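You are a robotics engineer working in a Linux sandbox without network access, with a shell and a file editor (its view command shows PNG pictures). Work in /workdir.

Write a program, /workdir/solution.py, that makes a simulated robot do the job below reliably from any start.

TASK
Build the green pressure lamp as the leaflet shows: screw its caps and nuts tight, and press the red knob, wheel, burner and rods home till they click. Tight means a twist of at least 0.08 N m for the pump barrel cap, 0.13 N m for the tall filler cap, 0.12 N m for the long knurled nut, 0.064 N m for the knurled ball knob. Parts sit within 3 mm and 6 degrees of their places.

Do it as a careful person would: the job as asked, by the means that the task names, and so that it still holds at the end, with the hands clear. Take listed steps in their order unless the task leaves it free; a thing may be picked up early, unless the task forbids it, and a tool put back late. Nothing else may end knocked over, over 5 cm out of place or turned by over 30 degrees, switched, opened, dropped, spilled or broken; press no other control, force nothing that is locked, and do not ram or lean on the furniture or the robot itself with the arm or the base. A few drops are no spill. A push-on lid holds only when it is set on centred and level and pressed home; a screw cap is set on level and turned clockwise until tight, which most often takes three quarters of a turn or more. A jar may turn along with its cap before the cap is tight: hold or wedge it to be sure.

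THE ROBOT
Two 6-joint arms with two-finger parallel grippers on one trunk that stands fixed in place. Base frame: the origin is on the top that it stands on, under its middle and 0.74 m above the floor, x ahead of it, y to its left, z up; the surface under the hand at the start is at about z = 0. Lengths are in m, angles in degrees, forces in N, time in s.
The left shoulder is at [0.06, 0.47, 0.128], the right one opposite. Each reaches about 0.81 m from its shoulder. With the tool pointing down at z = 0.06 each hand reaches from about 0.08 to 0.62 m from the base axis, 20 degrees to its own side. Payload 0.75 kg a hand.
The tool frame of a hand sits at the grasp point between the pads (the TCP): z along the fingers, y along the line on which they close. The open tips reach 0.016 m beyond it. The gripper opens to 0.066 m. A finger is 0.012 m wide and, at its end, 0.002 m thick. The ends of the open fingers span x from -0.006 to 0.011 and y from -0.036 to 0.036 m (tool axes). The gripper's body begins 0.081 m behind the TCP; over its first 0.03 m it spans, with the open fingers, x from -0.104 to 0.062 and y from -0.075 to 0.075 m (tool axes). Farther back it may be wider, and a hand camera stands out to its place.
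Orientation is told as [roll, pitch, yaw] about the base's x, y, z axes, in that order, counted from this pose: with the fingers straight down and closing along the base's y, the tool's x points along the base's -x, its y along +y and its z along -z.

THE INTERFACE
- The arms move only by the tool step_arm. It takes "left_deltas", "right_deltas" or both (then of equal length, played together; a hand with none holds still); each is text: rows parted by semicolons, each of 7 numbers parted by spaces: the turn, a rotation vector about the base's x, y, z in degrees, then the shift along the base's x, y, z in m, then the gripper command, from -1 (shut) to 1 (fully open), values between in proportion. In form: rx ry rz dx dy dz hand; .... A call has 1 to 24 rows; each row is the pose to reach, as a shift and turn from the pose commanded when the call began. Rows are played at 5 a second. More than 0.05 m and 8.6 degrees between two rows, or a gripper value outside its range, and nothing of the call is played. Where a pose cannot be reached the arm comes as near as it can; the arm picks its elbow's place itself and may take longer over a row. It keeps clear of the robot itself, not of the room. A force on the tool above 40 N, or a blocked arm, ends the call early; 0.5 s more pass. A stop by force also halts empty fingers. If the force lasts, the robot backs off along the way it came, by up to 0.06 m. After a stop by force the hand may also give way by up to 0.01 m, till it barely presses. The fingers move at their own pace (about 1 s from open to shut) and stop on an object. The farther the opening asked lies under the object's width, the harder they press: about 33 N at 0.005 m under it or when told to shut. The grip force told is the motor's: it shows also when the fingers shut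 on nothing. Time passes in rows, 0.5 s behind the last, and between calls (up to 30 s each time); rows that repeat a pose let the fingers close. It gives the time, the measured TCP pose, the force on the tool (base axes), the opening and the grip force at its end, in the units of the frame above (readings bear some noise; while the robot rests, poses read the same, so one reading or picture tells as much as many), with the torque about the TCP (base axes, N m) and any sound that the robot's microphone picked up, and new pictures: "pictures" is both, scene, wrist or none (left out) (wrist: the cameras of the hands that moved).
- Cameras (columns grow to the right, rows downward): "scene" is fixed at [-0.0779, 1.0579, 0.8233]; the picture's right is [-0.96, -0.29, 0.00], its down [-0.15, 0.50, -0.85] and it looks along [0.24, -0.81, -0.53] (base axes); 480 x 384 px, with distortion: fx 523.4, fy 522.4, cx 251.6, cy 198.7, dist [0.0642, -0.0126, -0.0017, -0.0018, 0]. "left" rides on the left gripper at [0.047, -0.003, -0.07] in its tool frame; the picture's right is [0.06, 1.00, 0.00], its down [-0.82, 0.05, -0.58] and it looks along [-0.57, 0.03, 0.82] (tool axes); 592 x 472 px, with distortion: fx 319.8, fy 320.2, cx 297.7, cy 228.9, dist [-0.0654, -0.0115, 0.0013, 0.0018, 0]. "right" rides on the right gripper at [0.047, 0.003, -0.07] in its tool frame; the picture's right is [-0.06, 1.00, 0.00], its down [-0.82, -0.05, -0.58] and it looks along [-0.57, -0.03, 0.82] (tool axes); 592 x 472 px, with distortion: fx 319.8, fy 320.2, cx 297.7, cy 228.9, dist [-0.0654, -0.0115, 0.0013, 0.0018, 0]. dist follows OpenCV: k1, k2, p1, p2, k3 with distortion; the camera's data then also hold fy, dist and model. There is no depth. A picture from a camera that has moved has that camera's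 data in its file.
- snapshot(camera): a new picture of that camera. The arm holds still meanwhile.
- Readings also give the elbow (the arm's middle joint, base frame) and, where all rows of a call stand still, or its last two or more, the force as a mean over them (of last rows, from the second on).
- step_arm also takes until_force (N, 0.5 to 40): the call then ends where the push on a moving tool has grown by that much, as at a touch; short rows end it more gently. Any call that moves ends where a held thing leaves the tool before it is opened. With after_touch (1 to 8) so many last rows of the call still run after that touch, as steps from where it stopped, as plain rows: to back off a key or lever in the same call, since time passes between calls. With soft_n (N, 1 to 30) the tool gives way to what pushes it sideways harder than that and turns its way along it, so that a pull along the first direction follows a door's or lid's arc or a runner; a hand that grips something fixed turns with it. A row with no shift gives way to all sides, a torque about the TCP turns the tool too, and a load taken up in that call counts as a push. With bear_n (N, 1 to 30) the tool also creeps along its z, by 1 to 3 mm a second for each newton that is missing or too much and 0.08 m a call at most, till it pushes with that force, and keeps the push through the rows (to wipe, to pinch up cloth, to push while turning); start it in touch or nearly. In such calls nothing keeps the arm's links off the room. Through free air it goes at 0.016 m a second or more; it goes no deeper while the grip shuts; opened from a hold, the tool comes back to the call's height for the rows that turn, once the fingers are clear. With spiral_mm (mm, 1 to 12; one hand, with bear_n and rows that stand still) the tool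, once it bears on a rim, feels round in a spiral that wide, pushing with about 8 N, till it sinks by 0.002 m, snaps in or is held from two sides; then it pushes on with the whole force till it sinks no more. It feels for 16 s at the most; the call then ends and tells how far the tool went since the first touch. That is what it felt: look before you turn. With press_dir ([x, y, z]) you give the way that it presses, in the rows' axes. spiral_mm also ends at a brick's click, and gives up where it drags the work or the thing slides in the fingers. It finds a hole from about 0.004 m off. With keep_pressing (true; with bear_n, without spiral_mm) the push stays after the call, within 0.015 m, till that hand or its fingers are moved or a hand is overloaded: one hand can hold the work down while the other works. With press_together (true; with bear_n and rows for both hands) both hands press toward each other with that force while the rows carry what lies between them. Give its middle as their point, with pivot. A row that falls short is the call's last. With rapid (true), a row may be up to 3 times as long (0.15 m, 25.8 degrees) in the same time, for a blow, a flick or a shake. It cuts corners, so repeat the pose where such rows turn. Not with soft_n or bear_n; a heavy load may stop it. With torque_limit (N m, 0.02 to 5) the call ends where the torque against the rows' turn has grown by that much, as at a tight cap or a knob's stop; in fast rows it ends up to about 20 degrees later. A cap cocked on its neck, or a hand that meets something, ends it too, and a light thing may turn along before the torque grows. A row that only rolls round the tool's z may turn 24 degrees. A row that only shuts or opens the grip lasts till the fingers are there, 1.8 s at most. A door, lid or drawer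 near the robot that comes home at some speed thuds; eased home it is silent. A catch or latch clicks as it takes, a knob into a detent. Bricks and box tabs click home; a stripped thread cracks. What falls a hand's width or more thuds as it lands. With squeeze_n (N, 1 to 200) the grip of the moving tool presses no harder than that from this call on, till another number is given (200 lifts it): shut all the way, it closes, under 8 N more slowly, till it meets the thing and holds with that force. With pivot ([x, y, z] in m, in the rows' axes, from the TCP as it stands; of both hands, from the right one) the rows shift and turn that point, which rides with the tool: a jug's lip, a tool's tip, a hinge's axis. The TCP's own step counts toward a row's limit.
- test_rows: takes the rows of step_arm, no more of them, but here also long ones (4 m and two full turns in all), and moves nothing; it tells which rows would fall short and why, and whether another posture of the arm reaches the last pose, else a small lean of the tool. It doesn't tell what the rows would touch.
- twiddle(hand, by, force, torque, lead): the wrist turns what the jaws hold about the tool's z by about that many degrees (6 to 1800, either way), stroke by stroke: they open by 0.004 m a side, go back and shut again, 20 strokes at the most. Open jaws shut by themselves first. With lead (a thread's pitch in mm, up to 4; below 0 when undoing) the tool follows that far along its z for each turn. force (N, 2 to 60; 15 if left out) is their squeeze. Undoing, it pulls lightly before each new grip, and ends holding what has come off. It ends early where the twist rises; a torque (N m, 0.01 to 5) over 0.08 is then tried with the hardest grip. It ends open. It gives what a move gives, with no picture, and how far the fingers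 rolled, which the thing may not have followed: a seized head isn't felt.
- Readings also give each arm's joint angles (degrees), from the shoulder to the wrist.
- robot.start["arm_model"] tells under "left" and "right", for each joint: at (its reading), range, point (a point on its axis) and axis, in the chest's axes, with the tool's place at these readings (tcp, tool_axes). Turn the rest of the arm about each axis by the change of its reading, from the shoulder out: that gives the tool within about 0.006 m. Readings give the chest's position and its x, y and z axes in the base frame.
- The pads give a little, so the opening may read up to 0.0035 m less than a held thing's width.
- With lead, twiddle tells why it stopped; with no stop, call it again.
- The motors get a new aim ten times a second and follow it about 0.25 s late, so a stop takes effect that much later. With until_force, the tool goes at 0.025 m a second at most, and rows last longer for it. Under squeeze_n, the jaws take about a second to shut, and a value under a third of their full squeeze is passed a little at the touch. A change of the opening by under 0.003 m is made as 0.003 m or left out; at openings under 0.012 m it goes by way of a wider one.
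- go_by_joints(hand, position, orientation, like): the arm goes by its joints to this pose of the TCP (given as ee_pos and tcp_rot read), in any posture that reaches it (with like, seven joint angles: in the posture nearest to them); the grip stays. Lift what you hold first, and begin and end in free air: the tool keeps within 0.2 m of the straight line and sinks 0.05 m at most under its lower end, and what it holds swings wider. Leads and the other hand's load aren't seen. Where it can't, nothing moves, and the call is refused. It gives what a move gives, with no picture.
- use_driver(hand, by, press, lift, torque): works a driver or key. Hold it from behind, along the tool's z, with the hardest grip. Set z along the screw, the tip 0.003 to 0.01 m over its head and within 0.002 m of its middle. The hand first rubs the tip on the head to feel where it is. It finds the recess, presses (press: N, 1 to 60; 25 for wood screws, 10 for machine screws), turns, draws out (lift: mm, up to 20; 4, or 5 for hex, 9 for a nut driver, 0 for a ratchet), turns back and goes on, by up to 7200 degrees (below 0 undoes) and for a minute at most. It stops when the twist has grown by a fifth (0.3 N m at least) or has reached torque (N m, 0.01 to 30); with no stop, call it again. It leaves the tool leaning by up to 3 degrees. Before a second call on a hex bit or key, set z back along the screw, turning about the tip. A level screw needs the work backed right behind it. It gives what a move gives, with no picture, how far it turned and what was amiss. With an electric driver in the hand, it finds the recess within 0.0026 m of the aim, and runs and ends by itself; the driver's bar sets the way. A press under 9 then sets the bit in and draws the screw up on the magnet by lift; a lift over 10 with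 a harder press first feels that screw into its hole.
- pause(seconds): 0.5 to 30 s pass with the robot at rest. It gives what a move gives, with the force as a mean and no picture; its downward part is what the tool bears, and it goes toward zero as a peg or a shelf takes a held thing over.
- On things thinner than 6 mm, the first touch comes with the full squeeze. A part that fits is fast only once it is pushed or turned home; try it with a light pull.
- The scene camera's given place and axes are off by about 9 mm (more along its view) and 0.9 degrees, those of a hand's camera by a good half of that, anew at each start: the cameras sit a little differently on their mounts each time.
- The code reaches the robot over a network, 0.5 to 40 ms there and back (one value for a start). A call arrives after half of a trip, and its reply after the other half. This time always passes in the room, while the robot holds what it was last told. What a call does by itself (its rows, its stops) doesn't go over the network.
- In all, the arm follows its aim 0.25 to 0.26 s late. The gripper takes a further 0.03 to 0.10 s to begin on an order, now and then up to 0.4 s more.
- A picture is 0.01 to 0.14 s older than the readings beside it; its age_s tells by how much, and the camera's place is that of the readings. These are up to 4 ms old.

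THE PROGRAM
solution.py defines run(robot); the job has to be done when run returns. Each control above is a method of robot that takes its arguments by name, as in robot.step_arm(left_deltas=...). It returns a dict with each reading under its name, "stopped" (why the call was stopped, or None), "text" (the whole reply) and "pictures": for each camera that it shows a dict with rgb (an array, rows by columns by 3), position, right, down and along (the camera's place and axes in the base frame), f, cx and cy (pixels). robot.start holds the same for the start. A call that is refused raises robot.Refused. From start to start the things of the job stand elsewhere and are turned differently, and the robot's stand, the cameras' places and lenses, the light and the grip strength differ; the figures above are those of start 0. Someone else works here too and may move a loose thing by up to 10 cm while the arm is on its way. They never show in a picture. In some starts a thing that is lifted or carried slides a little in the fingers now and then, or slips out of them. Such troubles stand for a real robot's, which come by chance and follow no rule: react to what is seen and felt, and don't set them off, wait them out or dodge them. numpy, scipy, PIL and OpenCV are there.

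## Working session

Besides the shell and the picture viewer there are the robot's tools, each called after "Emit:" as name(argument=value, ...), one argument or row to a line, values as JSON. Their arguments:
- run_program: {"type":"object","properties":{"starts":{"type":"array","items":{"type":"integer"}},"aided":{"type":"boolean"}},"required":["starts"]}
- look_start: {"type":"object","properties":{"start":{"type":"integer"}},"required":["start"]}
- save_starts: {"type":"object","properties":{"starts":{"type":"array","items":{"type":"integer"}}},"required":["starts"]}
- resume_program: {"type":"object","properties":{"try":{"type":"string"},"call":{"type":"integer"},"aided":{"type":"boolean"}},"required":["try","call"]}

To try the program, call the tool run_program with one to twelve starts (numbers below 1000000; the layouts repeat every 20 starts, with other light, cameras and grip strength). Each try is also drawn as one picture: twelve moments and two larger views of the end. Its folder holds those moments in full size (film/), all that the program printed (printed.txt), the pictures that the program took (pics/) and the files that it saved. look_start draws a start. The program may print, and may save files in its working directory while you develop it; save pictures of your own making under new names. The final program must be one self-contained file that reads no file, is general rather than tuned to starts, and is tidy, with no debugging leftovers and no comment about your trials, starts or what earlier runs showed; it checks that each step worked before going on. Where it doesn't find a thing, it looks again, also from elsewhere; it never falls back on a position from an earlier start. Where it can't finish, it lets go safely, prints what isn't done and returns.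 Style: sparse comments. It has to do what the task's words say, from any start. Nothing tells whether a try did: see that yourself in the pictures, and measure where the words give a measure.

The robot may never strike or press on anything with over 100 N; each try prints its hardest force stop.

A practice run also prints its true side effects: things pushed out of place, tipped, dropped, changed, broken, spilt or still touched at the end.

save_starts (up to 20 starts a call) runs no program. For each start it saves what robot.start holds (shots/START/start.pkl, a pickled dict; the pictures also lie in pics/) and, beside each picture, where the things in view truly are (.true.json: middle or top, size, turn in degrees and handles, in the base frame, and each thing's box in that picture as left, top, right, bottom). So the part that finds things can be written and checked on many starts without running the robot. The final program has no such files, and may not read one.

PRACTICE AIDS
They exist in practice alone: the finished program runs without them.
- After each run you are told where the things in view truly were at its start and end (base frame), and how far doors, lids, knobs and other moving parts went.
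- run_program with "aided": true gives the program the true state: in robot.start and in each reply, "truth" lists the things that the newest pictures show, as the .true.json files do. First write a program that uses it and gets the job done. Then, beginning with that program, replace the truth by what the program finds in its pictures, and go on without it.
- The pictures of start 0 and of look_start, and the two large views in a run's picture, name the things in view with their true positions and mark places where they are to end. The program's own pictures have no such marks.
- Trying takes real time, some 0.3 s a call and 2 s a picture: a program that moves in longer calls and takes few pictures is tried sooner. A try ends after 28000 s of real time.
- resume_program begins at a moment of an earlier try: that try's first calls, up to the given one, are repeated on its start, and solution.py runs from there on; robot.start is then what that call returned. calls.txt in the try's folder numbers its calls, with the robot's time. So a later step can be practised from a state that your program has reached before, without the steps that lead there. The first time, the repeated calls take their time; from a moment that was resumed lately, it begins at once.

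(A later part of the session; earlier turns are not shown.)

```bash
cd /workdir/dev; cat p3_view.py p4_arm.py p5_world.py
```

```text
# ---------------------------------------------------------------- pictures

class Thing:
    """A rigid body. Its pose is kept in the frame of what carries it: the board, a part or a hand."""

    def __init__(self, name, shapes, local=None, parent=None):
        self.name, self.shapes, self.parent, self.slot = name, shapes, parent, None
        self.local, self.firm = np.eye(4) if local is None else local, True
        self.middles = np.array([s.middle for s in shapes])
        self.sizes = np.array([s.size for s in shapes])
        self.cloud = np.vstack([s.cloud(5 * MM) for s in shapes])
        self.outline = self.cloud[np.unique(np.round(self.cloud / (9 * MM)), axis=0, return_index=True)[1]]

    @property
    def T(self):
        return self.local if self.parent is None else self.parent.T @ self.local

    def at(self, T):
        """A copy that stands free at the pose T."""
        twin = copy.copy(self)
        twin.local, twin.parent, twin.slot = T, None, None
        return twin

    def state(self):
        return self.local

    def correct(self, state, d):
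        self.local = nudge(state, d)

    def sway(self, n):
        """How the thing moves in the board's frame as the filter's n numbers change."""
        A = np.zeros((6, n)) if self.parent is None else self.parent.sway(n)
        if self.slot is not None:
            A[:, self.slot] = carry(np.eye(4) if self.parent is None else self.parent.T) @ lever(self.local[:3, 3])
        return A


def cast(things, eye, rays, through=(GLASS,)):
    """Distance, stuff and owner of what each ray meets first."""
    depth, stuff, owner = np.full(len(rays), np.inf), np.full(len(rays), GREY), np.full(len(rays), -1)
    for i, thing in enumerate(things):
        T = thing.T
        o, d = apply(inv(T), eye), rays @ T[:3, :3]
        to = thing.middles - o
        along = to @ d.T
        near = ((to * to).sum(1) - thing.sizes ** 2)[:, None] < along * np.maximum(along, 0)
        for shape, mask in zip(thing.shapes, near):
            k = np.flatnonzero(mask)
            if len(k) and shape.stuff[0] not in through:
                t, m = shape.hit(o, d[k])
                front = t < depth[k]
                depth[k[front]], stuff[k[front]], owner[k[front]] = t[front], m[front], i
    return depth, stuff, owner


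def ramp(value, no, yes):
    return np.clip((value - no) * (2 / (yes - no)) - 1, -1, 1)


def evidence(stuff, tone):
    """From -1 to 1, how well tones (light, red and blue, against those of the board) suit the stuff."""
    light, red, blue = np.moveaxis(tone, -1, 0)
    if stuff == GREEN:
        return ramp(red, -0.25, -0.42)
    if stuff == BRASS:
        return np.minimum(ramp(blue, -0.1, -0.27), ramp(red, -0.75, -0.5))
    if stuff == RED:
        return ramp(red, 0.3, 0.55)
    if stuff in (DARK, FINGER):
        return np.minimum.reduce([ramp(light, -0.45, -0.75), ramp(blue, 0.03, 0.18), ramp(np.abs(red), 0.5, 0.35)])
    if stuff == WHITE:
        return np.minimum(ramp(light, -0.3, 0), ramp(blue, 0.1, 0.27))
    if stuff == MATT:
        return np.minimum(ramp(light, -1.1, -0.8), ramp(blue, 0.08, 0.24))
    if stuff == HOLE:
        return ramp(light, -0.7, -1.3)
    return np.zeros_like(light)


class View:
    """One picture. Points in it are given in ideal pixels: undistorted, from the optical axis."""

    def __init__(self, picture, T, wood):
        self.T = T
        self.f, self.fy = picture['f'], picture.get('fy', picture['f'])
        self.centre = picture['cx'], picture['cy']
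        self.dist = np.array(picture.get('dist', np.zeros(5)), float).tolist()
        self.rgb = cv2.GaussianBlur(np.asarray(picture['rgb'], np.float32), (0, 0), 0.6)
        self.wood = np.zeros(3, np.float32)
        tones = self.tones(self.rgb[::4, ::4]).reshape(-1, 3)
        tones = tones[(np.abs(tones - wood) < (0.5, 0.12, 0.13)).all(1)]
        self.wood = np.float32(wood) if len(tones) < 500 else np.median(tones, 0)

    def tones(self, rgb):
        return np.log(rgb + 6) @ np.float32([[1 / 3, 1, 0], [1 / 3, -1, -1], [1 / 3, 0, 1]]) - self.wood

    def pixels(self, uv):
        x, y = (np.asarray(uv[..., k] / self.f, np.float32).clip(-1.3, 1.3) for k in (0, 1))
        k1, k2, p1, p2, k3 = self.dist
        s = x * x + y * y
        radial = 1 + s * (k1 + s * (k2 + s * k3))
        return (self.centre[0] + self.f * (x * radial + 2 * p1 * x * y + p2 * (s + 2 * x * x)),
                self.centre[1] + self.fy * (y * radial + 2 * p2 * x * y + p1 * (s + 2 * y * y)))

    def sample(self, image, uv):
        return cv2.remap(image, *self.pixels(uv), cv2.INTER_LINEAR, borderMode=cv2.BORDER_REPLICATE)

    def within(self, uv, margin=4):
        u, v = self.pixels(uv)
        h, w = self.rgb.shape[:2]
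        return (u > margin) & (u < w - 1 - margin) & (v > margin) & (v < h - 1 - margin)

    def project(self, P):
        c = (P - self.T[:3, 3]) @ self.T[:3, :3]
        return self.f * c[..., :2] / np.maximum(c[..., 2:], 1e-4)

    def rays(self, uv):
        return unit(np.c_[uv, np.full(len(uv), self.f)]) @ self.T[:3, :3].T

    def slopes(self, P):
        """How the pixels of the points change as the points move: (n, 2, 3)."""
        c = (P - self.T[:3, 3]) @ self.T[:3, :3]
        J = np.zeros((len(P), 2, 3))
        J[:, 0, 0] = J[:, 1, 1] = 1
        J[:, :, 2] = -c[:, :2] / c[:, 2:]
        return self.f / c[:, 2, None, None] * J @ self.T[:3, :3].T


class Edges:
    """The points of the things' edges that a view should show, with the stuff on their two sides."""

    def __init__(self, view, things, scene, step=5.0, whole=False):
        eye = view.T[:3, 3]
        P, ways, owner, kind = [np.zeros((0, 3))], [np.zeros((0, 3))], [[]], [[]]
        self.source = []
        for i, thing in enumerate(things):
            T = thing.T
            local, to = apply(inv(T), eye), apply(T, thing.middles) - eye
            far = norm(to, axis=1)
            for shape, d, ahead in zip(thing.shapes, far, to @ view.T[:3, 2]):
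                if whole or ahead + shape.size > 0.6 * (d - shape.size):
                    tags, way = shape.edges(local, step * max(d, 0.06) / view.f)
                    self.source.append((thing, shape, tags))
                    P.append(apply(T, shape.points(tags)))
                    ways.append(way @ T[:3, :3].T)
                    owner.append(np.full(len(tags), i))
                    kind.append(np.full(len(tags), shape.stuff[0]))
        P, ways, owner, kind = np.vstack(P), np.vstack(ways), np.concatenate(owner), np.concatenate(kind)
        k = np.flatnonzero((whole | view.within(view.project(P))) & ((P - eye) @ view.T[:3, 2] > 0.02))
        k = k[cast(scene, eye, unit(P[k] - eye))[0] > norm(P[k] - eye, axis=1) - 0.8 * MM]
        uv, tangent = view.project(P[k]), unit(np.einsum('nij,nj->ni', view.slopes(P[k]), ways[k]))
        normal = tangent[:, ::-1] * [1, -1]
        depth, stuff, _ = (v.reshape(2, -1) for v in cast(scene, eye, view.rays(np.r_[uv - 1.6 * normal, uv + 1.6 * normal])))
        keep = ((stuff == FINGER).any(0) == (kind[k] == FINGER)) & ~np.isin(stuff, (FINGER, DARK)).all(0)
        self.index = k[keep]
        self.P, self.owner = P[self.index], owner[self.index].astype(int)
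        self.uv, self.normal, self.stuff = uv[keep], normal[keep], stuff[:, keep]
        self.push = np.einsum('ni,nij->nj', self.normal, view.slopes(self.P))


OPPONENT = np.array([[0.33, 0.34, 0.33], [1.1, -1.1, 0], [0.5, 0.5, -1.0]], np.float32)


def crossings(view, edges, reach, count=3):
    """Offsets along the normals at which the picture has edges, and how well each suits."""
    s = np.arange(-reach - 2, reach + 3.0)
    rgb = view.sample(view.rgb, edges.uv[:, None] + s[:, None] * edges.normal[:, None])
    line, tones = rgb @ OPPONENT.T, view.tones(rgb)
    step = norm(line[:, 2:] - line[:, :-2], axis=2)
    a, b, c = step[:, :-2], step[:, 1:-1], step[:, 2:]
    contrast = b / (line[:, :-4, 0] + line[:, 4:, 0] + 80)
    merit = ((b >= a) & (b > c)) * contrast ** 2 / (contrast ** 2 + 0.06 ** 2)
    for stuff in set(edges.stuff.ravel()) & {GREEN, BRASS, RED, DARK, FINGER, MATT}:
        for own, other, near, far in ((0, 1, np.s_[:-4], np.s_[4:]), (1, 0, np.s_[4:], np.s_[:-4])):
            k = np.flatnonzero(edges.stuff[own] == stuff)
            suits = evidence(stuff, tones[k])
            alone = np.isin(edges.stuff[other, k], (GREY, WOOD))[:, None]
            merit[k] *= (1 + 0.75 * np.minimum(suits[:, near], 0)) * (1 - 0.5 * alone * np.maximum(suits[:, far], 0))
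    offset = s[2:-2] + 0.5 * (a - c) / np.minimum(a - 2 * b + c, -1e-6)
    best = np.argsort(-merit * (1 - 0.5 * np.abs(s[2:-2]) / reach), 1)[:, :count]
    merit = np.take_along_axis(merit, best, 1)
    return np.where(merit > 0, np.take_along_axis(offset, best, 1), 0), merit


# ---------------------------------------------------------------- arms (in axes at the shoulder)

UPPER, KINK, FORE, TOOL = np.hypot(0.0595, 0.3), np.arctan2(0.0595, 0.3), 0.3, 0.1998
LIMITS = np.array([(-74, -45, 28, -140, 20, -166), (74, 66, 168, 140, 121, 166)]) * DEG
OPEN = 0.066


def spins(axis, a):
    K = np.cross(np.eye(3), axis)
    return np.eye(3) + np.sin(a)[..., None, None] * K + (1 - np.cos(a))[..., None, None] * (K @ K)


def frames(t, R):
    T = np.zeros(np.broadcast_shapes(t.shape[:-1], R.shape[:-2]) + (4, 4))
    T[..., :3, :3], T[..., :3, 3], T[..., 3, 3] = R, t, 1
    return T


def chain(Q):
    """The tool's poses at the joint angles Q, with the joints' points and axes."""
    R, p, points, axes = np.eye(3), np.zeros(Q.shape[:-1] + (3,)), [], []
    links = [(0, 0, 0), (0.0595, 0, 0.3), (0, 0, FORE), (0, 0, 0), (0, 0, 0), (0, 0, TOOL)]
    for j, (axis, link) in enumerate(zip((Z, Y, Y, Z, Y, Z), links)):
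        R = R @ spins(axis, Q[..., j])
        points.append(p)
        axes.append(R @ axis)
        p = p + R @ link
    return frames(p, R), np.stack(points, -2), np.stack(axes, -2)


def jacobian(q):
    T, points, axes = chain(q)
    return T, np.c_[np.cross(axes, T[:3, 3] - points), axes].T


def angles(T):
    """The joint angles for tool poses, elbow up and wrist bent down; NaN out of reach."""
    w = T[..., :3, 3] - TOOL * T[..., :3, 2]
    far, slope = norm(w, axis=-1), np.arctan2(np.hypot(w[..., 0], w[..., 1]), w[..., 2])
    with np.errstate(invalid='ignore'):
        upper = slope - np.arccos((UPPER ** 2 + far ** 2 - FORE ** 2) / (2 * UPPER * far)) - KINK
        fore = slope + np.arccos((FORE ** 2 + far ** 2 - UPPER ** 2) / (2 * FORE * far))
    waist = np.arctan2(w[..., 1], w[..., 0])
    M = spins(Y, -fore) @ spins(Z, -waist) @ T[..., :3, :3]
    return np.stack([waist, upper, fore - upper, np.arctan2(M[..., 1, 2], M[..., 0, 2]),
                     np.arccos(M[..., 2, 2].clip(-1, 1)), np.arctan2(M[..., 2, 1], -M[..., 2, 0])], -1)


def loads(Q):
    """The lever of the hand's weight about each joint."""
    T, points, axes = chain(Q)
    return -np.cross(axes, (T[..., :3, 3] - 0.11 * T[..., :3, 2])[..., None, :] - points)[..., 2]


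def read_pose(position, rpy):
    return frame(position, Rotation.from_euler('xyz', rpy, degrees=True).as_matrix() @ np.diag([-1.0, 1, -1]))


class Arm:
    """One arm: its readings, what has been learnt of their errors, and its commands."""

    BASE, ZERO, SAG, MOUNT, DRIFT = (slice(k, k + 6) for k in range(0, 30, 6))
    WANDER = spread(0.35, 0.1)
    UNKNOWN = block_diag(spread([6, 3, 2], 0.4), np.diag([0.1, 0.8, 0.8, 3, 3, 3.5]) ** 2 * DEG ** 2,
                         np.diag([0.01, 0.6, 1.2, 2, 2, 0.01]) ** 2 * DEG ** 2, spread([6, 6, 9], 0.6), WANDER)

    def __init__(self, world, side, start):
        self.world, self.side, self.slot = world, side, None
        self.shoulder = np.array(start['arm_model'][side]['point'][1]) + np.round(start['chest position'], 3)
        self.signs = np.array([-1, 1, 1, -1, 1, -1]) if side == 'left' else np.ones(6)
        self.errors, self.wood = np.zeros(30), (4.78, 0.235, -0.415)
        self.q = self.other = None
        self.hand, self.held, self.sure = 1.0, None, False
        self.slack = np.zeros(6)
        self.friction = np.array([(0, 0, 0.14, 0), (0, -2.7, 0.3, 1.8), (-0.35, 0, 0.5, 0),
                                  (0, -3, 0.13, 0), (-0.1, 0, 0.22, 0), (0, 0, 0.2, 0)]) * DEG
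        self.doubt = np.array([np.diag([0.1, 0.3, 0.08, 0.3]), np.diag([0.3, 1, 0.3, 0.7]), np.diag([0.4, 0.5, 0.2, 0.3]),
                               *[np.diag([0.1, 1, 0.08, 0.3])] * 3]) ** 2 * DEG ** 2
        self.fingers = [Thing('finger', FINGERS[k], parent=self) for k in (-1, 1)]
        self.read(start)
        self.command = chain(self.q + self.lag(self.q)[0])[0]
        camera = start['pictures'][side]
        self.mount = inv(read_pose(start[side + '_ee_pos'], start[side + '_tcp_rot'])) @ frame(
            camera['position'], np.array([camera['right'], camera['down'], camera['along']]).T)
        self.mount[:3, :3] = rot(rotvec(self.mount[:3, :3]))

    def read(self, reply):
        q = np.array(reply[self.side + '_joint angles'])[[0, 1, 3, 4, 5, 6]] * self.signs * DEG
        self.reading = shifted(read_pose(reply[self.side + '_ee_pos'], reply[self.side + '_tcp_rot']), -self.shoulder)
        T, J = jacobian(q)
        weight = np.r_[np.full(3, 1 / (0.07 * MM)), np.full(3, 1 / (0.04 * DEG))]
        J, e = J * weight[:, None], gap(self.reading, T) * weight
        q = q + np.linalg.solve(J.T @ J + np.eye(6) / (0.04 * DEG) ** 2, J.T @ e)
        self.travel = 0 if self.q is None else norm(q - self.q)
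        self.q, self.opening = q, reply[self.side + '_opening']
        self.force, self.moment = (np.array(reply[self.side + key]) for key in ('_force', '_moment'))
        for thing, k in zip(self.fingers, (-1, 1)):
            thing.local = frame(k * Y * self.opening / 2)
        self.correct(self.errors, 0)

    def state(self):
        return self.errors

    def correct(self, state, d):
        self.errors = e = state + d
        self.base = nudge(frame(self.shoulder), e[self.BASE])
        self.load = loads(self.q)
        T, self.J = jacobian(self.q + e[self.ZERO] + e[self.SAG] * self.load)
        self.T = nudge(self.base @ T, e[self.DRIFT])

    def sway(self, n):
        A, L = np.zeros((6, n)), lever(self.T[:3, 3])
        J = L @ np.kron(np.eye(2), self.base[:3, :3]) @ self.J
        A[:, self.slot] = np.c_[lever(self.base[:3, 3]), J, J * self.load, np.zeros((6, 6)), L]
        return A

    def camera(self):
        return self.T @ nudge(self.mount, self.errors[self.MOUNT])

    def camera_sway(self, n):
        A = self.sway(n)
        A[:, self.slot][:, self.MOUNT] = carry(self.T) @ lever(self.mount[:3, 3])
        return A

    def posed(self, Q):
        """The tool's true poses and the joints' points at the readings Q."""
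        T, points, _ = chain(Q + self.errors[self.ZERO] + self.errors[self.SAG] * loads(Q))
        return self.base @ T, apply(self.base, points)

    def solve(self, T):
        """The readings at which the tool truly has the poses T."""
        drift = self.errors[self.DRIFT]
        Q = angles(inv(self.base) @ frames(T[..., :3, 3] - drift[:3], rot(-drift[3:]) @ T[..., :3, :3]))
        Q = Q - self.errors[self.ZERO]
        return Q - self.errors[self.SAG] * loads(Q - self.errors[self.SAG] * loads(Q))

    def lag(self, Q):
        """How far the joints hang behind their command, and how far friction holds them either way."""
        g = loads(Q)
        a, b, c, d = self.friction.T
        return a + b * g, np.maximum(c + d * np.abs(g), 0.05 * DEG)

    def learn(self, ways):
        lead = np.nan_to_num(angles(self.command) - self.q)
        for j in np.flatnonzero(ways):
            h = np.array([1, self.load[j], ways[j], ways[j] * abs(self.load[j])])
            gain = self.doubt[j] @ h / (h @ self.doubt[j] @ h + (0.25 * DEG) ** 2)
            self.friction[j] += gain * np.clip(lead[j] - h @ self.friction[j], -0.7 * DEG, 0.7 * DEG)
            self.doubt[j] -= np.outer(gain, h @ self.doubt[j])

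    def send(self, poses, **options):
        """Commands the poses, one a row or more. Returns whether the arm was let through."""
        poses = self.split(poses)
        for k in range(0, len(poses), 24):
            steps = [gap(T, self.command) for T in poses[k:k + 24]]
            rows = ['%.3f %.3f %.3f %.5f %.5f %.5f %.4f' % (*d[3:] / DEG, *d[:3], self.hand) for d in steps]
            reply = self.world.call('step_arm', **{self.side + '_deltas': '; '.join(rows)}, **options)
            self.command = poses[k:k + 24][-1]
            if reply['stopped'] or 'out of reach' in reply['text']:
                self.command, self.sure, self.slack = self.reading, False, np.zeros(6)
                return False
        return True

    def grip(self, opening, **options):
        self.hand = 2 * np.clip(opening / OPEN, 0, 1) - 1
        self.send([self.command], **options)

    def follow(self, Q, stride=30 * MM, learn=False, **options):
        """Follows a joint path that begins where the arm is, leading each joint by its lag."""
        T = chain(Q)[0]
        turn = np.arccos(np.clip((np.einsum('nij,nij->n', T[1:, :3, :3], T[:-1, :3, :3]) - 1) / 2, -1, 1))
        cost = np.maximum(norm(np.diff(T[:, :3, 3], axis=0), axis=1) / stride, turn / (6.5 * DEG))
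        cost = np.r_[0, np.cumsum(np.maximum(cost, np.abs(np.diff(Q, axis=0)).max(1) / (9 * DEG)))]
        n = max(1, int(np.ceil(cost[-1])))
        marks = np.linspace(0, cost[-1], n + 1)
        if n > 2:
            marks = np.r_[0, marks[1] / 3, marks[1:-1], marks[-1] - marks[1] / 3, marks[-1]]
        Q = np.array([np.interp(marks, cost, column) for column in Q.T]).T
        middle, play = self.lag(Q)
        slack, stuck, run, aims = self.slack.copy(), Q[0].copy(), np.zeros(6), []
        bias = np.nan_to_num(angles(self.command) - self.q - middle[0] - slack * play[0])
        for k in range(1, len(Q)):
            moved = np.abs(Q[k] - stuck) > 0.04 * DEG
            way = np.where(moved, np.sign(Q[k] - stuck), slack)
            run = np.where(way == slack, run, 0) + (Q[k] - stuck) * moved
            slack, stuck = way, np.where(moved, Q[k], stuck)
            aims.append(Q[k] + middle[k] + slack * play[k] + bias * np.exp(-(norm(Q[k] - Q[0]) / 0.25) ** 2))
        if not self.send(chain(np.array(aims))[0], **options):
            return False
        self.slack = slack
        if learn and self.sure and norm(Q[-1] - Q[0]) > 0.25:
            self.learn(np.where(np.abs(run) > 1.5 * DEG, slack, 0))
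        return True

    def split(self, poses):
        """Puts in rows wherever a step would be too long."""
        out, last = [], self.command
        for T in poses:
            d = gap(T, last)
            n = int(max(norm(d[:3]) / 0.049, norm(d[3:]) / (8.5 * DEG))) + 1
            out += [nudge(last, d * (k + 1) / n) for k in range(n)]
            last = T
        return out

    def anchor(self):
        """Makes the commanded pose known, by giving one outright."""
        q = self.q + self.lag(self.q)[0]
        T = shifted(chain(q)[0], self.shoulder)
        rpy = Rotation.from_matrix(T[:3, :3] @ np.diag([-1.0, 1, -1])).as_euler('xyz', degrees=True)
        try:
            self.world.call('go_by_joints', hand=self.side, position=T[:3, 3].tolist(), orientation=rpy.tolist(),
                            like=np.insert(q * self.signs / DEG, 2, 0).tolist())
        except self.world.robot.Refused:
            return
        self.command, self.slack, self.sure = chain(q)[0], np.zeros(6), True


# ---------------------------------------------------------------- the filter

RANDOM = np.random.default_rng(1)


def explore(J, offsets, merit, S, reach):
    """The pose change that best matches the edges, by rounds of ever finer random trials."""
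    k = RANDOM.permutation(len(J))[:260]
    J, s, inverse = J[k], np.arange(-reach - 4, reach + 5), np.linalg.inv(S)
    trials = RANDOM.normal(size=(150 * reach, len(S))) @ np.linalg.cholesky(S).T
    trials[0] = 0
    for width in np.geomspace(max(reach / 7, 1.5), 1.0, 3 + reach // 8):
        table = (merit[k, None] * np.exp(-0.5 * ((s[:, None] - offsets[k, None]) / width) ** 2)).max(2)
        table[:, [0, -1]] = table.mean(1, keepdims=True) / 2
        table = np.log(1 + table / (table.mean(1, keepdims=True) + 0.1))
        at = np.clip(trials @ J.T + reach + 4.5, 0, len(s) - 1).astype(int)
        score = table[np.arange(len(k)), at].sum(1) * min(0.5, 50 / len(k))
        score -= 0.5 * (trials @ inverse * trials).sum(1)
        best = trials[np.argsort(-score)[:40]]
        scatter = np.linalg.cholesky(np.linalg.inv(4 * inverse + J.T @ J / len(k) / (0.6 * width) ** 2))
        trials = np.r_[best, np.repeat(best, 20, 0) + RANDOM.normal(size=(800, len(S))) @ scatter.T]
    return best[0]


def match(J, offsets, merit, S, z0, d):
    """Draws the change d to the nearest edges; z0 is how far the prior's middle lies behind."""
    for sigma in np.geomspace(1.4, 0.6, 7):
        w = merit * np.exp(-0.5 * ((offsets - (J @ d)[:, None]) / sigma) ** 2)
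        w = w / (w.sum(1, keepdims=True) + 0.15)
        H = (J.T * w.sum(1)) @ J / (2 * sigma) ** 2
        pull = np.linalg.solve(np.eye(len(S)) + H @ S, J.T @ (w * offsets).sum(1) / (2 * sigma) ** 2 + H @ z0)
        d = S @ pull - z0
    return d, pull, H, w.sum(1)


class World:
    """Both arms' errors and all parts' poses, in one Kalman filter that is fed with edges."""

    def __init__(self, robot):
        self.robot, self.members, self.P, self.sounds = robot, [], np.zeros((0, 0)), []
        self.arms = [Arm(self, side, robot.start) for side in ('left', 'right')]
        self.left, self.right = self.arms
        self.left.other, self.right.other = self.right, self.left
        for arm in self.arms:
            arm.correct(arm.errors, np.r_[-0.335, 0.055, np.zeros(28)])
            self.enrol(arm, arm.UNKNOWN)
        self.loosen(50, 1.5)
        self.board = Thing('board', SHAPES['board'])
        self.kit = {name: Thing(name, SHAPES[name.rstrip(' 1234')]) for name in ('tank', *PARTS)}
        self.things = {'board': self.board}

    def call(self, control, **arguments):
        reply = getattr(self.robot, control)(**arguments)
        self.sounds += [sound for sound in ('click', 'thud', 'crack') if sound in reply['text']]
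        for arm in self.arms:
            arm.read(reply)
            keep, k = np.exp(-arm.travel / 0.6), np.arange(len(self.P))[arm.slot][arm.DRIFT]
            self.P[k] *= keep
            self.P[:, k] *= keep
            self.P[np.ix_(k, k)] += (1 - keep ** 2) * arm.WANDER
            arm.correct(np.r_[arm.errors[:-6], keep * arm.errors[-6:]], 0)
        return reply

    def enrol(self, member, cov):
        member.slot = slice(len(self.P), len(self.P) + len(cov))
        self.members.append(member)
        self.P = block_diag(self.P, cov)

    def loosen(self, shift, turn):
        """Allows for the board having slid."""
        A = np.zeros((len(self.P), 6))
        for arm in self.arms:
            A[arm.slot][arm.BASE] = lever(-arm.base[:3, 3])
        self.P += A @ spread([shift, shift, 0], [0, 0, turn]) @ A.T

    def put(self, name, local, cov, parent=None):
        """Enters a part afresh."""
        thing = self.things[name] = self.kit[name]
        if thing.slot is None:
            self.enrol(thing, cov)
        thing.local, thing.parent = local, parent
        self.P[thing.slot], self.P[:, thing.slot] = 0, 0
        self.P[thing.slot, thing.slot] = cov
        return thing

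    def blur(self, thing, cov):
        self.P[thing.slot, thing.slot] += cov

    def scene(self):
        return [*self.things.values(), *self.left.fingers, *self.right.fingers]

    def snap(self, arm):
        view = View(self.robot.snapshot(camera=arm.side)['pictures'][arm.side], arm.camera(), arm.wood)
        view.arm, view.placed, arm.wood = arm, True, view.wood
        return view

    def register(self, view, things=None, need=0.42):
        """Fits the picture to what stands firm, with growing allowance for errors."""
        things = things or [t for t in self.things.values() if t.firm]
        before = self.P.copy()
        for doubt in (0, 0, 0.15, 0.4, 0.4, 0.7):
            self.P = before.copy()
            self.P[view.arm.slot, view.arm.slot] += doubt ** 2 * view.arm.UNKNOWN
            self.loosen(20 * doubt, 2 * doubt)
            if self.fit(view, things, need + 0.1 * doubt) > need + 0.1 * doubt:
                return True
        self.P = before
        return False

    def fit(self, view, things, need=0.3, floor=spread(0.1, 0.1)):
        """Fits the things' edges to the picture. Returns the share that matched; under need, nothing changes."""
        n, states = len(self.P), [member.state() for member in self.members]
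        dx, share = np.zeros(n), 0.0
        for turn in range(4):
            view.T = view.arm.camera()
            edges = Edges(view, things, self.scene(), 6.0 if len(things) > 2 else 4.0)
            seen = np.unique(edges.owner)
            if len(edges.P) < 12:
                share = 0.0
                break
            g = edges.push
            J, A, eye = np.zeros((len(g), 6 * len(seen))), [], view.arm.camera_sway(n)
            for k, i in enumerate(seen):
                mine = edges.owner == i
                centre = edges.P[mine].mean(0)
                J[mine, 6 * k:6 * k + 6] = np.c_[g[mine], np.cross(edges.P[mine] - centre, g[mine])]
                A.append(lever(-centre) @ (things[i].sway(n) - eye))
            A = np.vstack(A)
            S, z0 = A @ self.P @ A.T + np.kron(np.eye(len(seen)), floor), A @ dx
            if turn == 0:
                doubt = np.percentile(np.sqrt(((J @ S) * J).sum(1)), 90)
            reach = int(np.clip(2.5 * doubt + 2.5, 3, 45))
            offsets, merit = crossings(view, edges, reach, 3 if reach < 10 else 6)
            d = np.zeros(len(S))
            if doubt > 1.3:
                near = np.linalg.inv(np.linalg.inv(S) + (turn > 0) * J.T @ J / len(J) / (0.5 * doubt) ** 2)
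                d = explore(J, offsets, merit, near, reach)
            d, pull, H, hits = match(J, offsets, merit, S, z0, d)
            dx, share = self.P @ A.T @ pull, hits.mean()
            for member, state in zip(self.members, states):
                member.correct(state, dx[member.slot])
            doubt = min(doubt, np.percentile(np.abs(J @ d), 90)) / 4
            if doubt < 0.5:
                break
        if share < need or share == 0:
            for member, state in zip(self.members, states):
                member.correct(state, np.zeros(n)[member.slot])
        else:
            K = self.P @ A.T
            self.P = self.P - K @ np.linalg.solve(np.eye(len(S)) + H @ S, H @ K.T)
            self.P = (self.P + self.P.T) / 2
        view.T, view.count = view.arm.camera(), len(edges.P)
        view.hands = [t.at(t.T) for arm in self.arms for t in arm.fingers + [arm.held] * bool(arm.held)]
        return share
```

```bash
cd /workdir/dev; cat p6_find.py p7_plan.py p8_survey.py
```

```text
# ---------------------------------------------------------------- finding things

class Chart:
    """A picture made ready for searching: undistorted maps of edges by direction, of colours and of what is hidden."""

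    HALF = np.array([330, 264])
    COARSE = 4

    def __init__(self, view, known):
        self.view = view
        grid = np.stack(np.meshgrid(*[np.arange(-h, h, dtype=np.float32) for h in self.HALF]), -1)
        rgb = view.sample(view.rgb, grid)
        coarse = grid[2::self.COARSE, 2::self.COARSE]
        depth, stuff, _ = (v.reshape(coarse.shape[:2]) for v in cast(known + view.hands, view.T[:3, 3], view.rays(coarse.reshape(-1, 2))))
        blind = cv2.dilate(((stuff == FINGER) | ~view.within(coarse)).astype(np.uint8), np.ones((3, 3)))
        self.depth = np.where(blind, 0, depth)
        tones = rgb @ OPPONENT.T
        gx, gy = (cv2.Sobel(tones, -1, *d) / 4 for d in ((1, 0), (0, 1)))
        xx, xy, yy = (gx * gx).sum(2), (gx * gy).sum(2), (gy * gy).sum(2)
        power = (xx + yy) / (2 * cv2.blur(tones[..., 0], (5, 5)) + 80) ** 2
        strength, angle = power / (power + 0.06 ** 2), np.arctan2(2 * xy, xx - yy)
        self.edges = []
        for a in np.arange(8) * np.pi / 4:
            edge = cv2.dilate(strength * np.maximum(np.cos(angle - np.float32(a)), 0) ** 2, np.ones((3, 3)))
            self.edges.append((100 * (cv2.blur(edge, (3, 3)) - 0.5 * cv2.blur(edge, (21, 21)))).astype(np.int8))
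        self.edges = np.array(self.edges)
        tones = view.tones(cv2.blur(rgb, (3, 3)))
        self.colours = np.array([(100 * evidence(stuff, tones)).astype(np.int8) for stuff in range(ANY + 1)])

    def at(self, uv):
        u, v = (np.clip(uv[..., k] + self.HALF[k] + 0.5, 0, 2 * self.HALF[k] - 1).astype(np.int32) for k in (0, 1))
        return v, u

    def tint(self, stuff, P):
        """The evidence for the stuff at the points, 0 where they cannot be seen."""
        v, u = self.at(self.view.project(P))
        seen = self.depth[v // self.COARSE, u // self.COARSE] > norm(P - self.view.T[:3, 3], axis=-1) - 12 * MM
        return self.colours[stuff, v, u] * seen / 100

    def scores(self, thing, shifts, step=6.0, inset=2.5):
        """For each shift of the thing: the sums of edge and of colour evidence, and the number of points seen."""
        view = self.view
        edges = Edges(view, [thing], [thing], step, whole=True)
        P = edges.P.astype(np.float32) + shifts[:, None].astype(np.float32)
        uv = view.project(P)
        v, u = self.at(uv)
        seen = self.depth[v // self.COARSE, u // self.COARSE] > norm(P - view.T[:3, 3], axis=2) - 12 * MM
        way = np.round(np.arctan2(*edges.normal.T[::-1]) / (np.pi / 8)).astype(int) % 8
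        colour = 0
        for side, stuff, other in zip((-inset, inset), edges.stuff, edges.stuff[::-1]):
            there = self.at(uv + side * edges.normal)
            colour = colour + np.where(stuff == GREY, -0.5 * np.maximum(self.colours[(other, *there)], 0),
                                       self.colours[(stuff, *there)])
        return np.array([(self.edges[way, v, u] * seen).sum(1) / 100, (colour * seen).sum(1) / 100, seen.sum(1)])


def square(half, pitch):
    s = np.arange(-half, half + pitch / 2, pitch) * MM
    return np.array([(x, y, 0) for x in s for y in s])


def lock(world, view, half):
    """Finds the tank within half millimetres of where it is thought to be, and the board from there."""
    tank, arm = world.things['tank'], view.arm
    chart, shifts = Chart(view, []), square(half, 4)
    _, colour, seen = chart.scores(tank, shifts, 14.0, 7.0)
    shift = shifts[np.argmax(colour / (seen + 60))]
    middle = tank.T[:3, 3] + 0.06 * Z
    g = view.slopes((middle + shift)[None])[0]
    H = np.c_[g, np.cross(middle + shift, g)] @ -arm.camera_sway(len(world.P))
    gain = world.P @ H.T @ np.linalg.inv(H @ world.P @ H.T + 7 ** 2 * np.eye(2))
    dx = gain @ g @ shift
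    for member in world.members:
        member.correct(member.state(), dx[member.slot])
    world.P = world.P - gain @ H @ world.P


def polish(thing, views, known, S):
    """Fits one part to several pictures; returns the share of its edges that matched, and their number."""
    start, hits = thing.local, np.zeros(0)
    for reach in (9, 4, 3):
        seen = [(view, Edges(view, [thing], [thing, *known, *view.hands], 3.5)) for view in views]
        seen = [(view, edges) for view, edges in seen if len(edges.P)]
        if not seen:
            return 0.0, 0
        centre = apply(thing.T, thing.cloud.mean(0))
        J = np.vstack([np.c_[e.push, np.cross(e.P - centre, e.push)] for _, e in seen])
        offsets, merit = (np.vstack(v) for v in zip(*[crossings(view, e, reach) for view, e in seen]))
        L = lever(centre - thing.T[:3, 3])
        z0 = np.linalg.solve(L, gap(thing.local, start))
        d, _, _, hits = match(J, offsets, merit, S, z0, explore(J, offsets, merit, S, reach) if reach > 4 else np.zeros(6))
        thing.local = nudge(thing.local, L @ d)
    return hits.mean(), len(hits)


def attitudes(name, fallen):
    """The turns in which a part may stand, or lie."""
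    if name == 'burner':
        return [rot(Z * yaw) @ rot(Y * 72 * DEG) @ rot(Z * roll * DEG)
                for yaw in np.arange(40) * 9 * DEG for roll in (150, 180, 210)]
    lying = [rot(Z * yaw) @ rot(Y * 90 * DEG) for yaw in np.arange(24) * 15 * DEG]
    if name == 'nut' and not fallen:
        return lying[:12]
    return [np.eye(3)] + fallen * (lying + [rot(X * np.pi)])


def candidates(part, charts, known, zone, turns, extra=()):
    """The poses in the zone (two corners) that best explain the pictures, as (share, number, pose)."""
    low, high = np.array(zone, float) * MM
    counts = np.ceil((high - low) / 0.11).astype(int)
    size = (high - low) / counts
    grid = np.array(list(itertools.product(*[np.arange(-s / 2, s / 2 + 2 * MM, 3 * MM) for s in size], [0.0])))
    middle = (part.cloud.min(0) + part.cloud.max(0)) / 2 * Z
    stuff, rough = part.shapes[0].stuff[-2 if part.name == 'hood' else 1], []
    for R, tile in itertools.product(turns, np.ndindex(*counts)):
        centre = np.r_[low + (np.array(tile) + 0.5) * size, ((middle - part.cloud) @ R[2]).max()]
        shifts = grid + floor(centre + grid)[:, None] * Z
        if stuff in (BRASS, GREEN, RED, DARK):
            marks = (centre + shifts)[:, None] + 4 * MM * np.array([X, -X, Y, -Y])
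            shifts = shifts[sum(chart.tint(stuff, marks).mean(1) for chart in charts) > 0.3]
        if len(shifts):
            thing = part.at(frame(centre - R @ middle, R))
            edge, colour, seen = sum(chart.scores(thing, shifts) for chart in charts)
            score = (edge + 0.25 * colour) / (seen + 0.3 * seen.max() + 20)
            for _ in range(3):
                k = score.argmax()
                rough.append((score[k], centre + shifts[k], shifted(thing.local, shifts[k])))
                score[norm(shifts - shifts[k], axis=1) < 15 * MM] = -9
    poses, places = list(extra), []
    for score, place, T in sorted(rough, key=lambda r: -r[0]):
        if len(places) < 5 and score > 0 and all(norm(place - other) > 10 * MM for other in places):
            poses, places = poses + [T], places + [place]
    found, loose = [], spread([3, 3, 2], [10, 10, 10] if part.name == 'burner' else [3, 3, 8])
    for T in poses:
        thing = part.at(T)
        found.append((*polish(thing, [chart.view for chart in charts], known, loose), thing.local))
    return sorted(found, key=lambda f: -f[0])


def enough(name):
    """The share of a part's edges that has to match."""
    return 0.33 if name == 'burner' else 0.45


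def find(world, zones, charts, fallen=False):
    """Enters the parts that the pictures show in their zones; the best match has first claim to a spot."""
    known, options = list(world.things.values()), []
    for name, zone in zones.items():
        middle = np.r_[np.mean(zone, 0) * MM, 0]
        near = sorted(charts, key=lambda chart: norm(chart.view.T[:3, 3] + 0.2 * chart.view.T[:3, 2] - middle))
        racked = [HOMES[name]] if name in HOMES else []
        for share, count, T in candidates(world.kit[name], near[:4 if name in LARGE else 9], known, zone,
                                          attitudes(name, fallen), racked):
            options.append((share * count / (count + 6) - enough(name), name, T))
    for merit, name, T in sorted(options, key=lambda option: -option[0]):
        others = cKDTree(np.vstack([apply(t.T, t.cloud) for t in world.things.values()][1:]))
        crowded = (others.query(apply(T, world.kit[name].outline))[0] < 4 * MM).mean() > 0.2
        if merit > 0 and name not in world.things and not crowded:
            world.put(name, T, spread(1, 3))


# ---------------------------------------------------------------- planning

LEAFLET = np.array([(0.255 + 0.65 * z, y, z) for y in np.arange(-0.2, 0.221, 0.03) for z in np.arange(0, 0.25, 0.03)])
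HAND_CLOUD = np.vstack([hull.cloud(15 * MM) for hull in HAND])
STRAIN = np.array([1.0, 1.0, 0.8, 0.5, 0.4, 0.25])
WIDE = 15 * MM


def floor(P):
    """The height of the board, of the table, or of the clutter that may lie at the board's ends."""
    x, y = P[..., 0], np.abs(P[..., 1])
    return np.where(y > 0.45, 0.08, np.where((np.abs(x - 0.03) < 0.162) & (y < 0.413), BOARD_TOP * MM, 0))


def strain(Q):
    """How near the joints are to their limits, from 0 upward; infinite beyond them."""
    room = np.nan_to_num(np.minimum(Q - LIMITS[0], LIMITS[1] - Q), nan=-1)
    return np.where(room.min(-1) > 0, np.exp(-np.abs(room) / (10 * DEG)).sum(-1), np.inf)


def between(A, B, pitch=4 * MM):
    """Poses along the straight line from A to B."""
    d = gap(B, A)
    return np.array([nudge(A, d * s) for s in np.linspace(0, 1, 2 + int(max(norm(d[:3]), 0.1 * norm(d[3:])) / pitch))])


class Room:
    """What one arm has to keep clear of, as points with radii."""

    def __init__(self, arm, skip=(), close=(), postures=()):
        """The things in close may be come near to; postures are those that the other arm is going to take."""
        self.arm, other = arm, arm.other
        foot = apply(arm.base, -arm.shoulder)
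        groups = [(LEAFLET, 0.02), (np.linspace(foot, foot + 0.7 * Z, 24), 0.055)]
        groups += [(apply(t.T, t.cloud), 0) for t in arm.world.things.values() if t not in (*skip, *close, arm.held)]
        for q in [other.q] * (other not in skip) + list(postures):
            T, joints = other.posed(q)
            groups += [(apply(T, HAND_CLOUD), 0.01), *[(apply(T @ t.local, t.cloud[::2]), 0.003) for t in other.fingers],
                       (np.linspace(joints[1:3], joints[2:4], 12).reshape(-1, 3), 0.055)]
        self.strict = sum(len(points) for points, _ in groups)
        groups += [(apply(t.T, t.cloud), 0) for t in close]
        self.points = np.vstack([points for points, _ in groups]).astype(np.float32)
        self.radii = np.concatenate([np.full(len(points), radius) for points, radius in groups])
        self.tree = cKDTree(self.points)

    def margins(self, Q, opening, load=None):
        """How far the hand and its load (points in the tool's axes) stay clear at each posture."""
        margins = np.full(len(Q), -1.0)
        valid = np.flatnonzero(np.isfinite(strain(Q)))
        for k in np.array_split(valid, len(valid) // 24 + 1) if len(valid) else ():
            margins[k] = self.measure(*self.arm.posed(Q[k]), opening, load)
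        return margins

    def measure(self, T, joints, opening, load):
        t, R = T[:, None, :3, 3], T[:, :3, :3]
        corners = np.vstack([h.corners for h in HAND] +
                            [h.corners + side * Y * opening / 2 for side in (-1, 1) for h in FINGERS[side]])
        corners = corners @ R.swapaxes(1, 2) + t
        out = corners[..., 2] - floor(corners)
        out[:, -32:] += 4 * MM * (out[:, -32:] > 1.2 * MM) * (self.strict < len(self.points))
        out = np.minimum(out.min(1), 0.04)
        out = np.minimum.reduce([out, joints[:, 2, 1] + 0.53, joints[:, 3, 2] - 0.07, 0.21 - joints[:, 3, 0]])
        near = np.flatnonzero(((self.points > corners.min((0, 1)) - 0.08) & (self.points < corners.max((0, 1)) + 0.08)).all(1))
        local = (self.points[near] - t.astype(np.float32)) @ R.astype(np.float32)
        local[..., 1] = np.abs(local[..., 1])
        pose, k = np.nonzero((np.abs(local + np.float32([0.02, 0, 0.11])) < np.float32([0.15, 0.13, 0.17])).all(2))
        p, k = local[pose, k], near[k]
        far = np.minimum.reduce([(hull.planes[:, :3] @ (p - shift).T + hull.planes[:, 3:]).max(0) - spare
                                 for hulls, shift, spare in ((HAND, 0, 3 * MM), (FINGERS[1], Y * opening / 2, 0))
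                                 for hull in hulls]) - self.radii[k]
        np.minimum.at(out, pose, far + 5 * MM * (k >= self.strict) * (far > 0.7 * MM))
        links = np.linspace(joints[:, 2], joints[:, 3], 6, axis=1)
        groups = [(links, 0.045)] + ([] if load is None else [(load @ R.swapaxes(1, 2) + t, 0)])
        for points, radius in groups:
            far, k = self.tree.query(points, distance_upper_bound=radius + 0.05)
            far = np.minimum(far - self.radii[k % len(self.radii)], points[..., 2] - floor(points))
            out = np.minimum(out, far.min(1) - radius)
        return out

    def route(self, goal, opening):
        """A clear joint path from where the arm is, by a lazily checked road map."""
        arm = self.arm
        load = None if arm.held is None else apply(arm.held.local, arm.held.outline)
        ends = np.array([arm.q.clip(LIMITS[0] + 1e-3, LIMITS[1] - 1e-3), goal])
        tight, tips = self.margins(ends, opening, load), arm.posed(ends)[0][:, :3, 3]

        def leg(a, b):
            return np.linspace(a, b, 2 + int(norm((b - a) * [0.7, 0.7, 0.5, 0.3, 0.3, 0.12]) / 0.012))

        def clear(Q):
            away = norm(arm.posed(Q)[0][:, None, :3, 3] - tips, axis=2)
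            need = np.minimum((tight - 1.5 * MM + 0.2 * away).min(1), WIDE)
            return all((self.margins(Q[k::4], opening, load) >= need[k::4]).all() for k in (2, 0, 1, 3))

        if clear(leg(*ends)):
            return leg(*ends)
        for count in (60, 300):
            along = RANDOM.uniform(-0.4, 1.4, (count, 1)).clip(0, 1)
            Q = ends[0] + along * (ends[1] - ends[0])
            T = arm.posed(Q)[0]
            T[:, :3, 3] += RANDOM.uniform((-1, -1, 0), 1, (count, 3)) ** 3 * [0.15, 0.15, 0] + RANDOM.random((count, 1)) * 0.22 * Z
            Q = np.r_[arm.solve(T), Q + RANDOM.normal([0, -20, -5, 0, 0, 0], [20, 15, 15, 8, 15, 15], Q.shape) * DEG]
            Q = np.r_[ends, Q[self.margins(Q, opening, load) > WIDE + 3 * MM]]
            cost = norm((Q[:, None] - Q) * STRAIN, axis=2) + 0.15
            passed = set()
            for _ in range(count * 2):
                length, before = dijkstra(cost, indices=1, return_predecessors=True)
                if not np.isfinite(length[0]):
                    break
                path = [0]
                while path[-1] != 1:
                    path.append(before[path[-1]])
                for a, b in zip(path, path[1:]):
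                    if (a, b) not in passed and not clear(leg(Q[a], Q[b])):
                        cost[a, b] = cost[b, a] = np.inf
                        break
                    passed.add((a, b))
                else:
                    return np.vstack([leg(Q[a], Q[b]) for a, b in zip(path, path[1:])])
        raise Trouble(f'the {arm.side} arm finds no clear way')


def travel(arm, goal, opening=None):
    """Goes to a posture through free air."""
    path = Room(arm).route(goal, max(arm.opening, opening or 0))
    path[0] = arm.q
    if opening is not None:
        arm.hand = 2 * opening / OPEN - 1
    if not arm.follow(path, 30 * MM if arm.held is None else 24 * MM, True):
        raise Trouble(f'the {arm.side} arm was stopped on its way')
    if not arm.sure and Room(arm).margins(arm.q[None], arm.opening)[0] > 12 * MM:
        arm.anchor()


def line(arm, goal, stride=15 * MM):
    """Moves the tool straight to a pose."""
    Q = arm.solve(between(arm.T, goal))
    if not np.isfinite(Q).all() or np.abs(np.diff(Q, axis=0)).max() > 20 * DEG:
        raise Trouble(f'the {arm.side} arm cannot reach that far')
    if not arm.follow(Q - Q[0] + arm.q, stride):
        raise Trouble(f'the {arm.side} arm was stopped')


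def steer(arm, goal, point, steps=5):
    """Creeps to the goal, minding most where a point of the tool gets to, and sparing joints that would turn back."""
    weight = 1 / np.r_[0.15 * MM, 0.15 * MM, 0.5 * MM, 0.3 * DEG, 0.3 * DEG, 0.4 * DEG]
    for _ in range(steps):
        e = weight * gap(goal @ frame(point), arm.T @ frame(point))
        J = weight[:, None] * lever(-arm.T[:3, :3] @ point) @ np.kron(np.eye(2), arm.base[:3, :3]) @ arm.J
        least, best = e @ e - 4, None
        for free in np.array(list(itertools.product((0, 1), repeat=6))[1:]):
            dq = np.linalg.solve((J * free).T @ (J * free) + np.eye(6) / DEG ** 2, (J * free).T @ e)
            cost = norm(J @ dq - e) ** 2 + free @ ((np.sign(dq) != arm.slack) * [2, 30, 15, 2, 3, 1] + 0.2)
            if cost < least:
                least, best = cost, dq
        say('     steer', e / weight / np.r_[[MM] * 3, [DEG] * 3], None if best is None else best / DEG, arm.slack)  #D
        if best is None:
            return
        if not arm.follow(np.array([arm.q, arm.q + best]), 8 * MM):
            raise Trouble(f'the {arm.side} arm was stopped')


def sights(arm, target, distances, slopes):
    """Postures from which the camera sees the target clear of the fingers, with each one's line of sight."""
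    grid = itertools.product(np.arange(0, 360, 15.0), slopes, (0, -35, 35, -70, 70, -110, 110), distances)
    way, slope, roll, far = (np.array(list(grid)) * [DEG, DEG, DEG, 1]).T
    V = spins(Z, way) @ spins(Y, np.pi / 2 + slope)
    R = V @ spins(Z, roll) @ rot(Y * 17 * DEG)
    Q = arm.solve(frames(target - far[:, None] * V[:, :, 2] - R @ arm.mount[:3, 3], R))
    k = np.isfinite(strain(Q))
    return Q[k], V[k, :, 2], far[k], roll[k]


def visit(arm, Q, cost, postures=(), suits=None):
    """Goes to the cheapest of the postures Q that is clear and suits."""
    room = Room(arm, postures=postures)
    order = np.argsort(cost + 0.6 * strain(Q) + 0.15 * norm((Q - arm.q) * STRAIN, axis=1))[:1200]
    for k in np.array_split(order, len(order) // 24 + 1):
        for i in k[room.margins(Q[k], OPEN) > WIDE + 8 * MM]:
            if suits is None or suits(i):
                return travel(arm, Q[i], OPEN)
    raise Trouble(f'the {arm.side} arm finds no place to look from')


def aim(arm, target, way, slope, far):
    """Points the camera at the target, as nearly as it can along that heading and slope (degrees)."""
    Q, lines, distance, roll = sights(arm, target, far * np.array([0.85, 1, 1.2]), slope + np.array([-24, -12, 0, 10]))
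    wish = heading(way * DEG) * np.cos(slope * DEG) - Z * np.sin(slope * DEG)
    visit(arm, Q, 2 * norm(lines - wish, axis=1) + 2 * np.abs(distance / far - 1) + 0.3 * np.abs(roll))


# ---------------------------------------------------------------- looking round

SURVEY = [('left', (-30, 170), -30, 65), ('left', (0, 260), -80, 55), ('left', (-150, -40), -80, 55),
          ('right', (-140, -110), 70, 65), ('right', (-160, -240), 100, 70), ('right', (-20, -150), 100, 65),
          ('right', (40, -160), 30, 62), ('right', (110, -300), 0, 58), ('right', (-30, -320), 20, 70),
          ('right', (-50, -320), -40, 60), ('right', (40, -350), -50, 65)]


def look(arm):
    """Takes a picture and places it by what stands firm."""
    view = arm.world.snap(arm)
    view.placed = arm.world.register(view)
    return view


def get_bearings(world):
    tank, views = world.put('tank', spot(0, 0, BOARD_TOP), spread([0.7, 0.7, 0.1], [0.1, 0.1, 1])), []
    for arm, side in ((world.left, 1), (world.right, -1)):
        for way, slope in ((-60, 55), (-40, 62), (-80, 50), (-55, 68)):
            aim(arm, np.array([0, 0.04 * side, 0.06]), way * side, slope, 0.3)
            view = world.snap(arm)
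            any(world.fit(view, arm.fingers, 0.6, spread(0.3, 0.3)) > 0.6 for _ in range(3))
            before = world.P.copy(), [member.state() for member in world.members]
            lock(world, view, 100)
            if world.register(view, [world.board, tank], 0.47):
                views.append(view)
                break
            world.P = before[0]
            for member, state in zip(world.members, before[1]):
                member.correct(state, np.zeros(len(world.P))[member.slot])
        else:
            raise Trouble('the tank is not to be seen')
    return views


def survey(world):
    """Finds the board, both arms' errors and the parts."""
    views = get_bearings(world)
    for name, T in HOMES.items():
        if name not in ZONES:
            world.put(name, T, spread([0.7, 0.7, 0.1], [0.5, 0.5, 1]))
    for side, at, way, slope in SURVEY:
        arm = getattr(world, side)
        aim(arm, np.r_[at, 15] * MM, way, slope, 0.3)
        views.append(look(arm))
    known = list(world.things.values())
    find(world, ZONES, [Chart(view, known) for view in views if view.placed])
```

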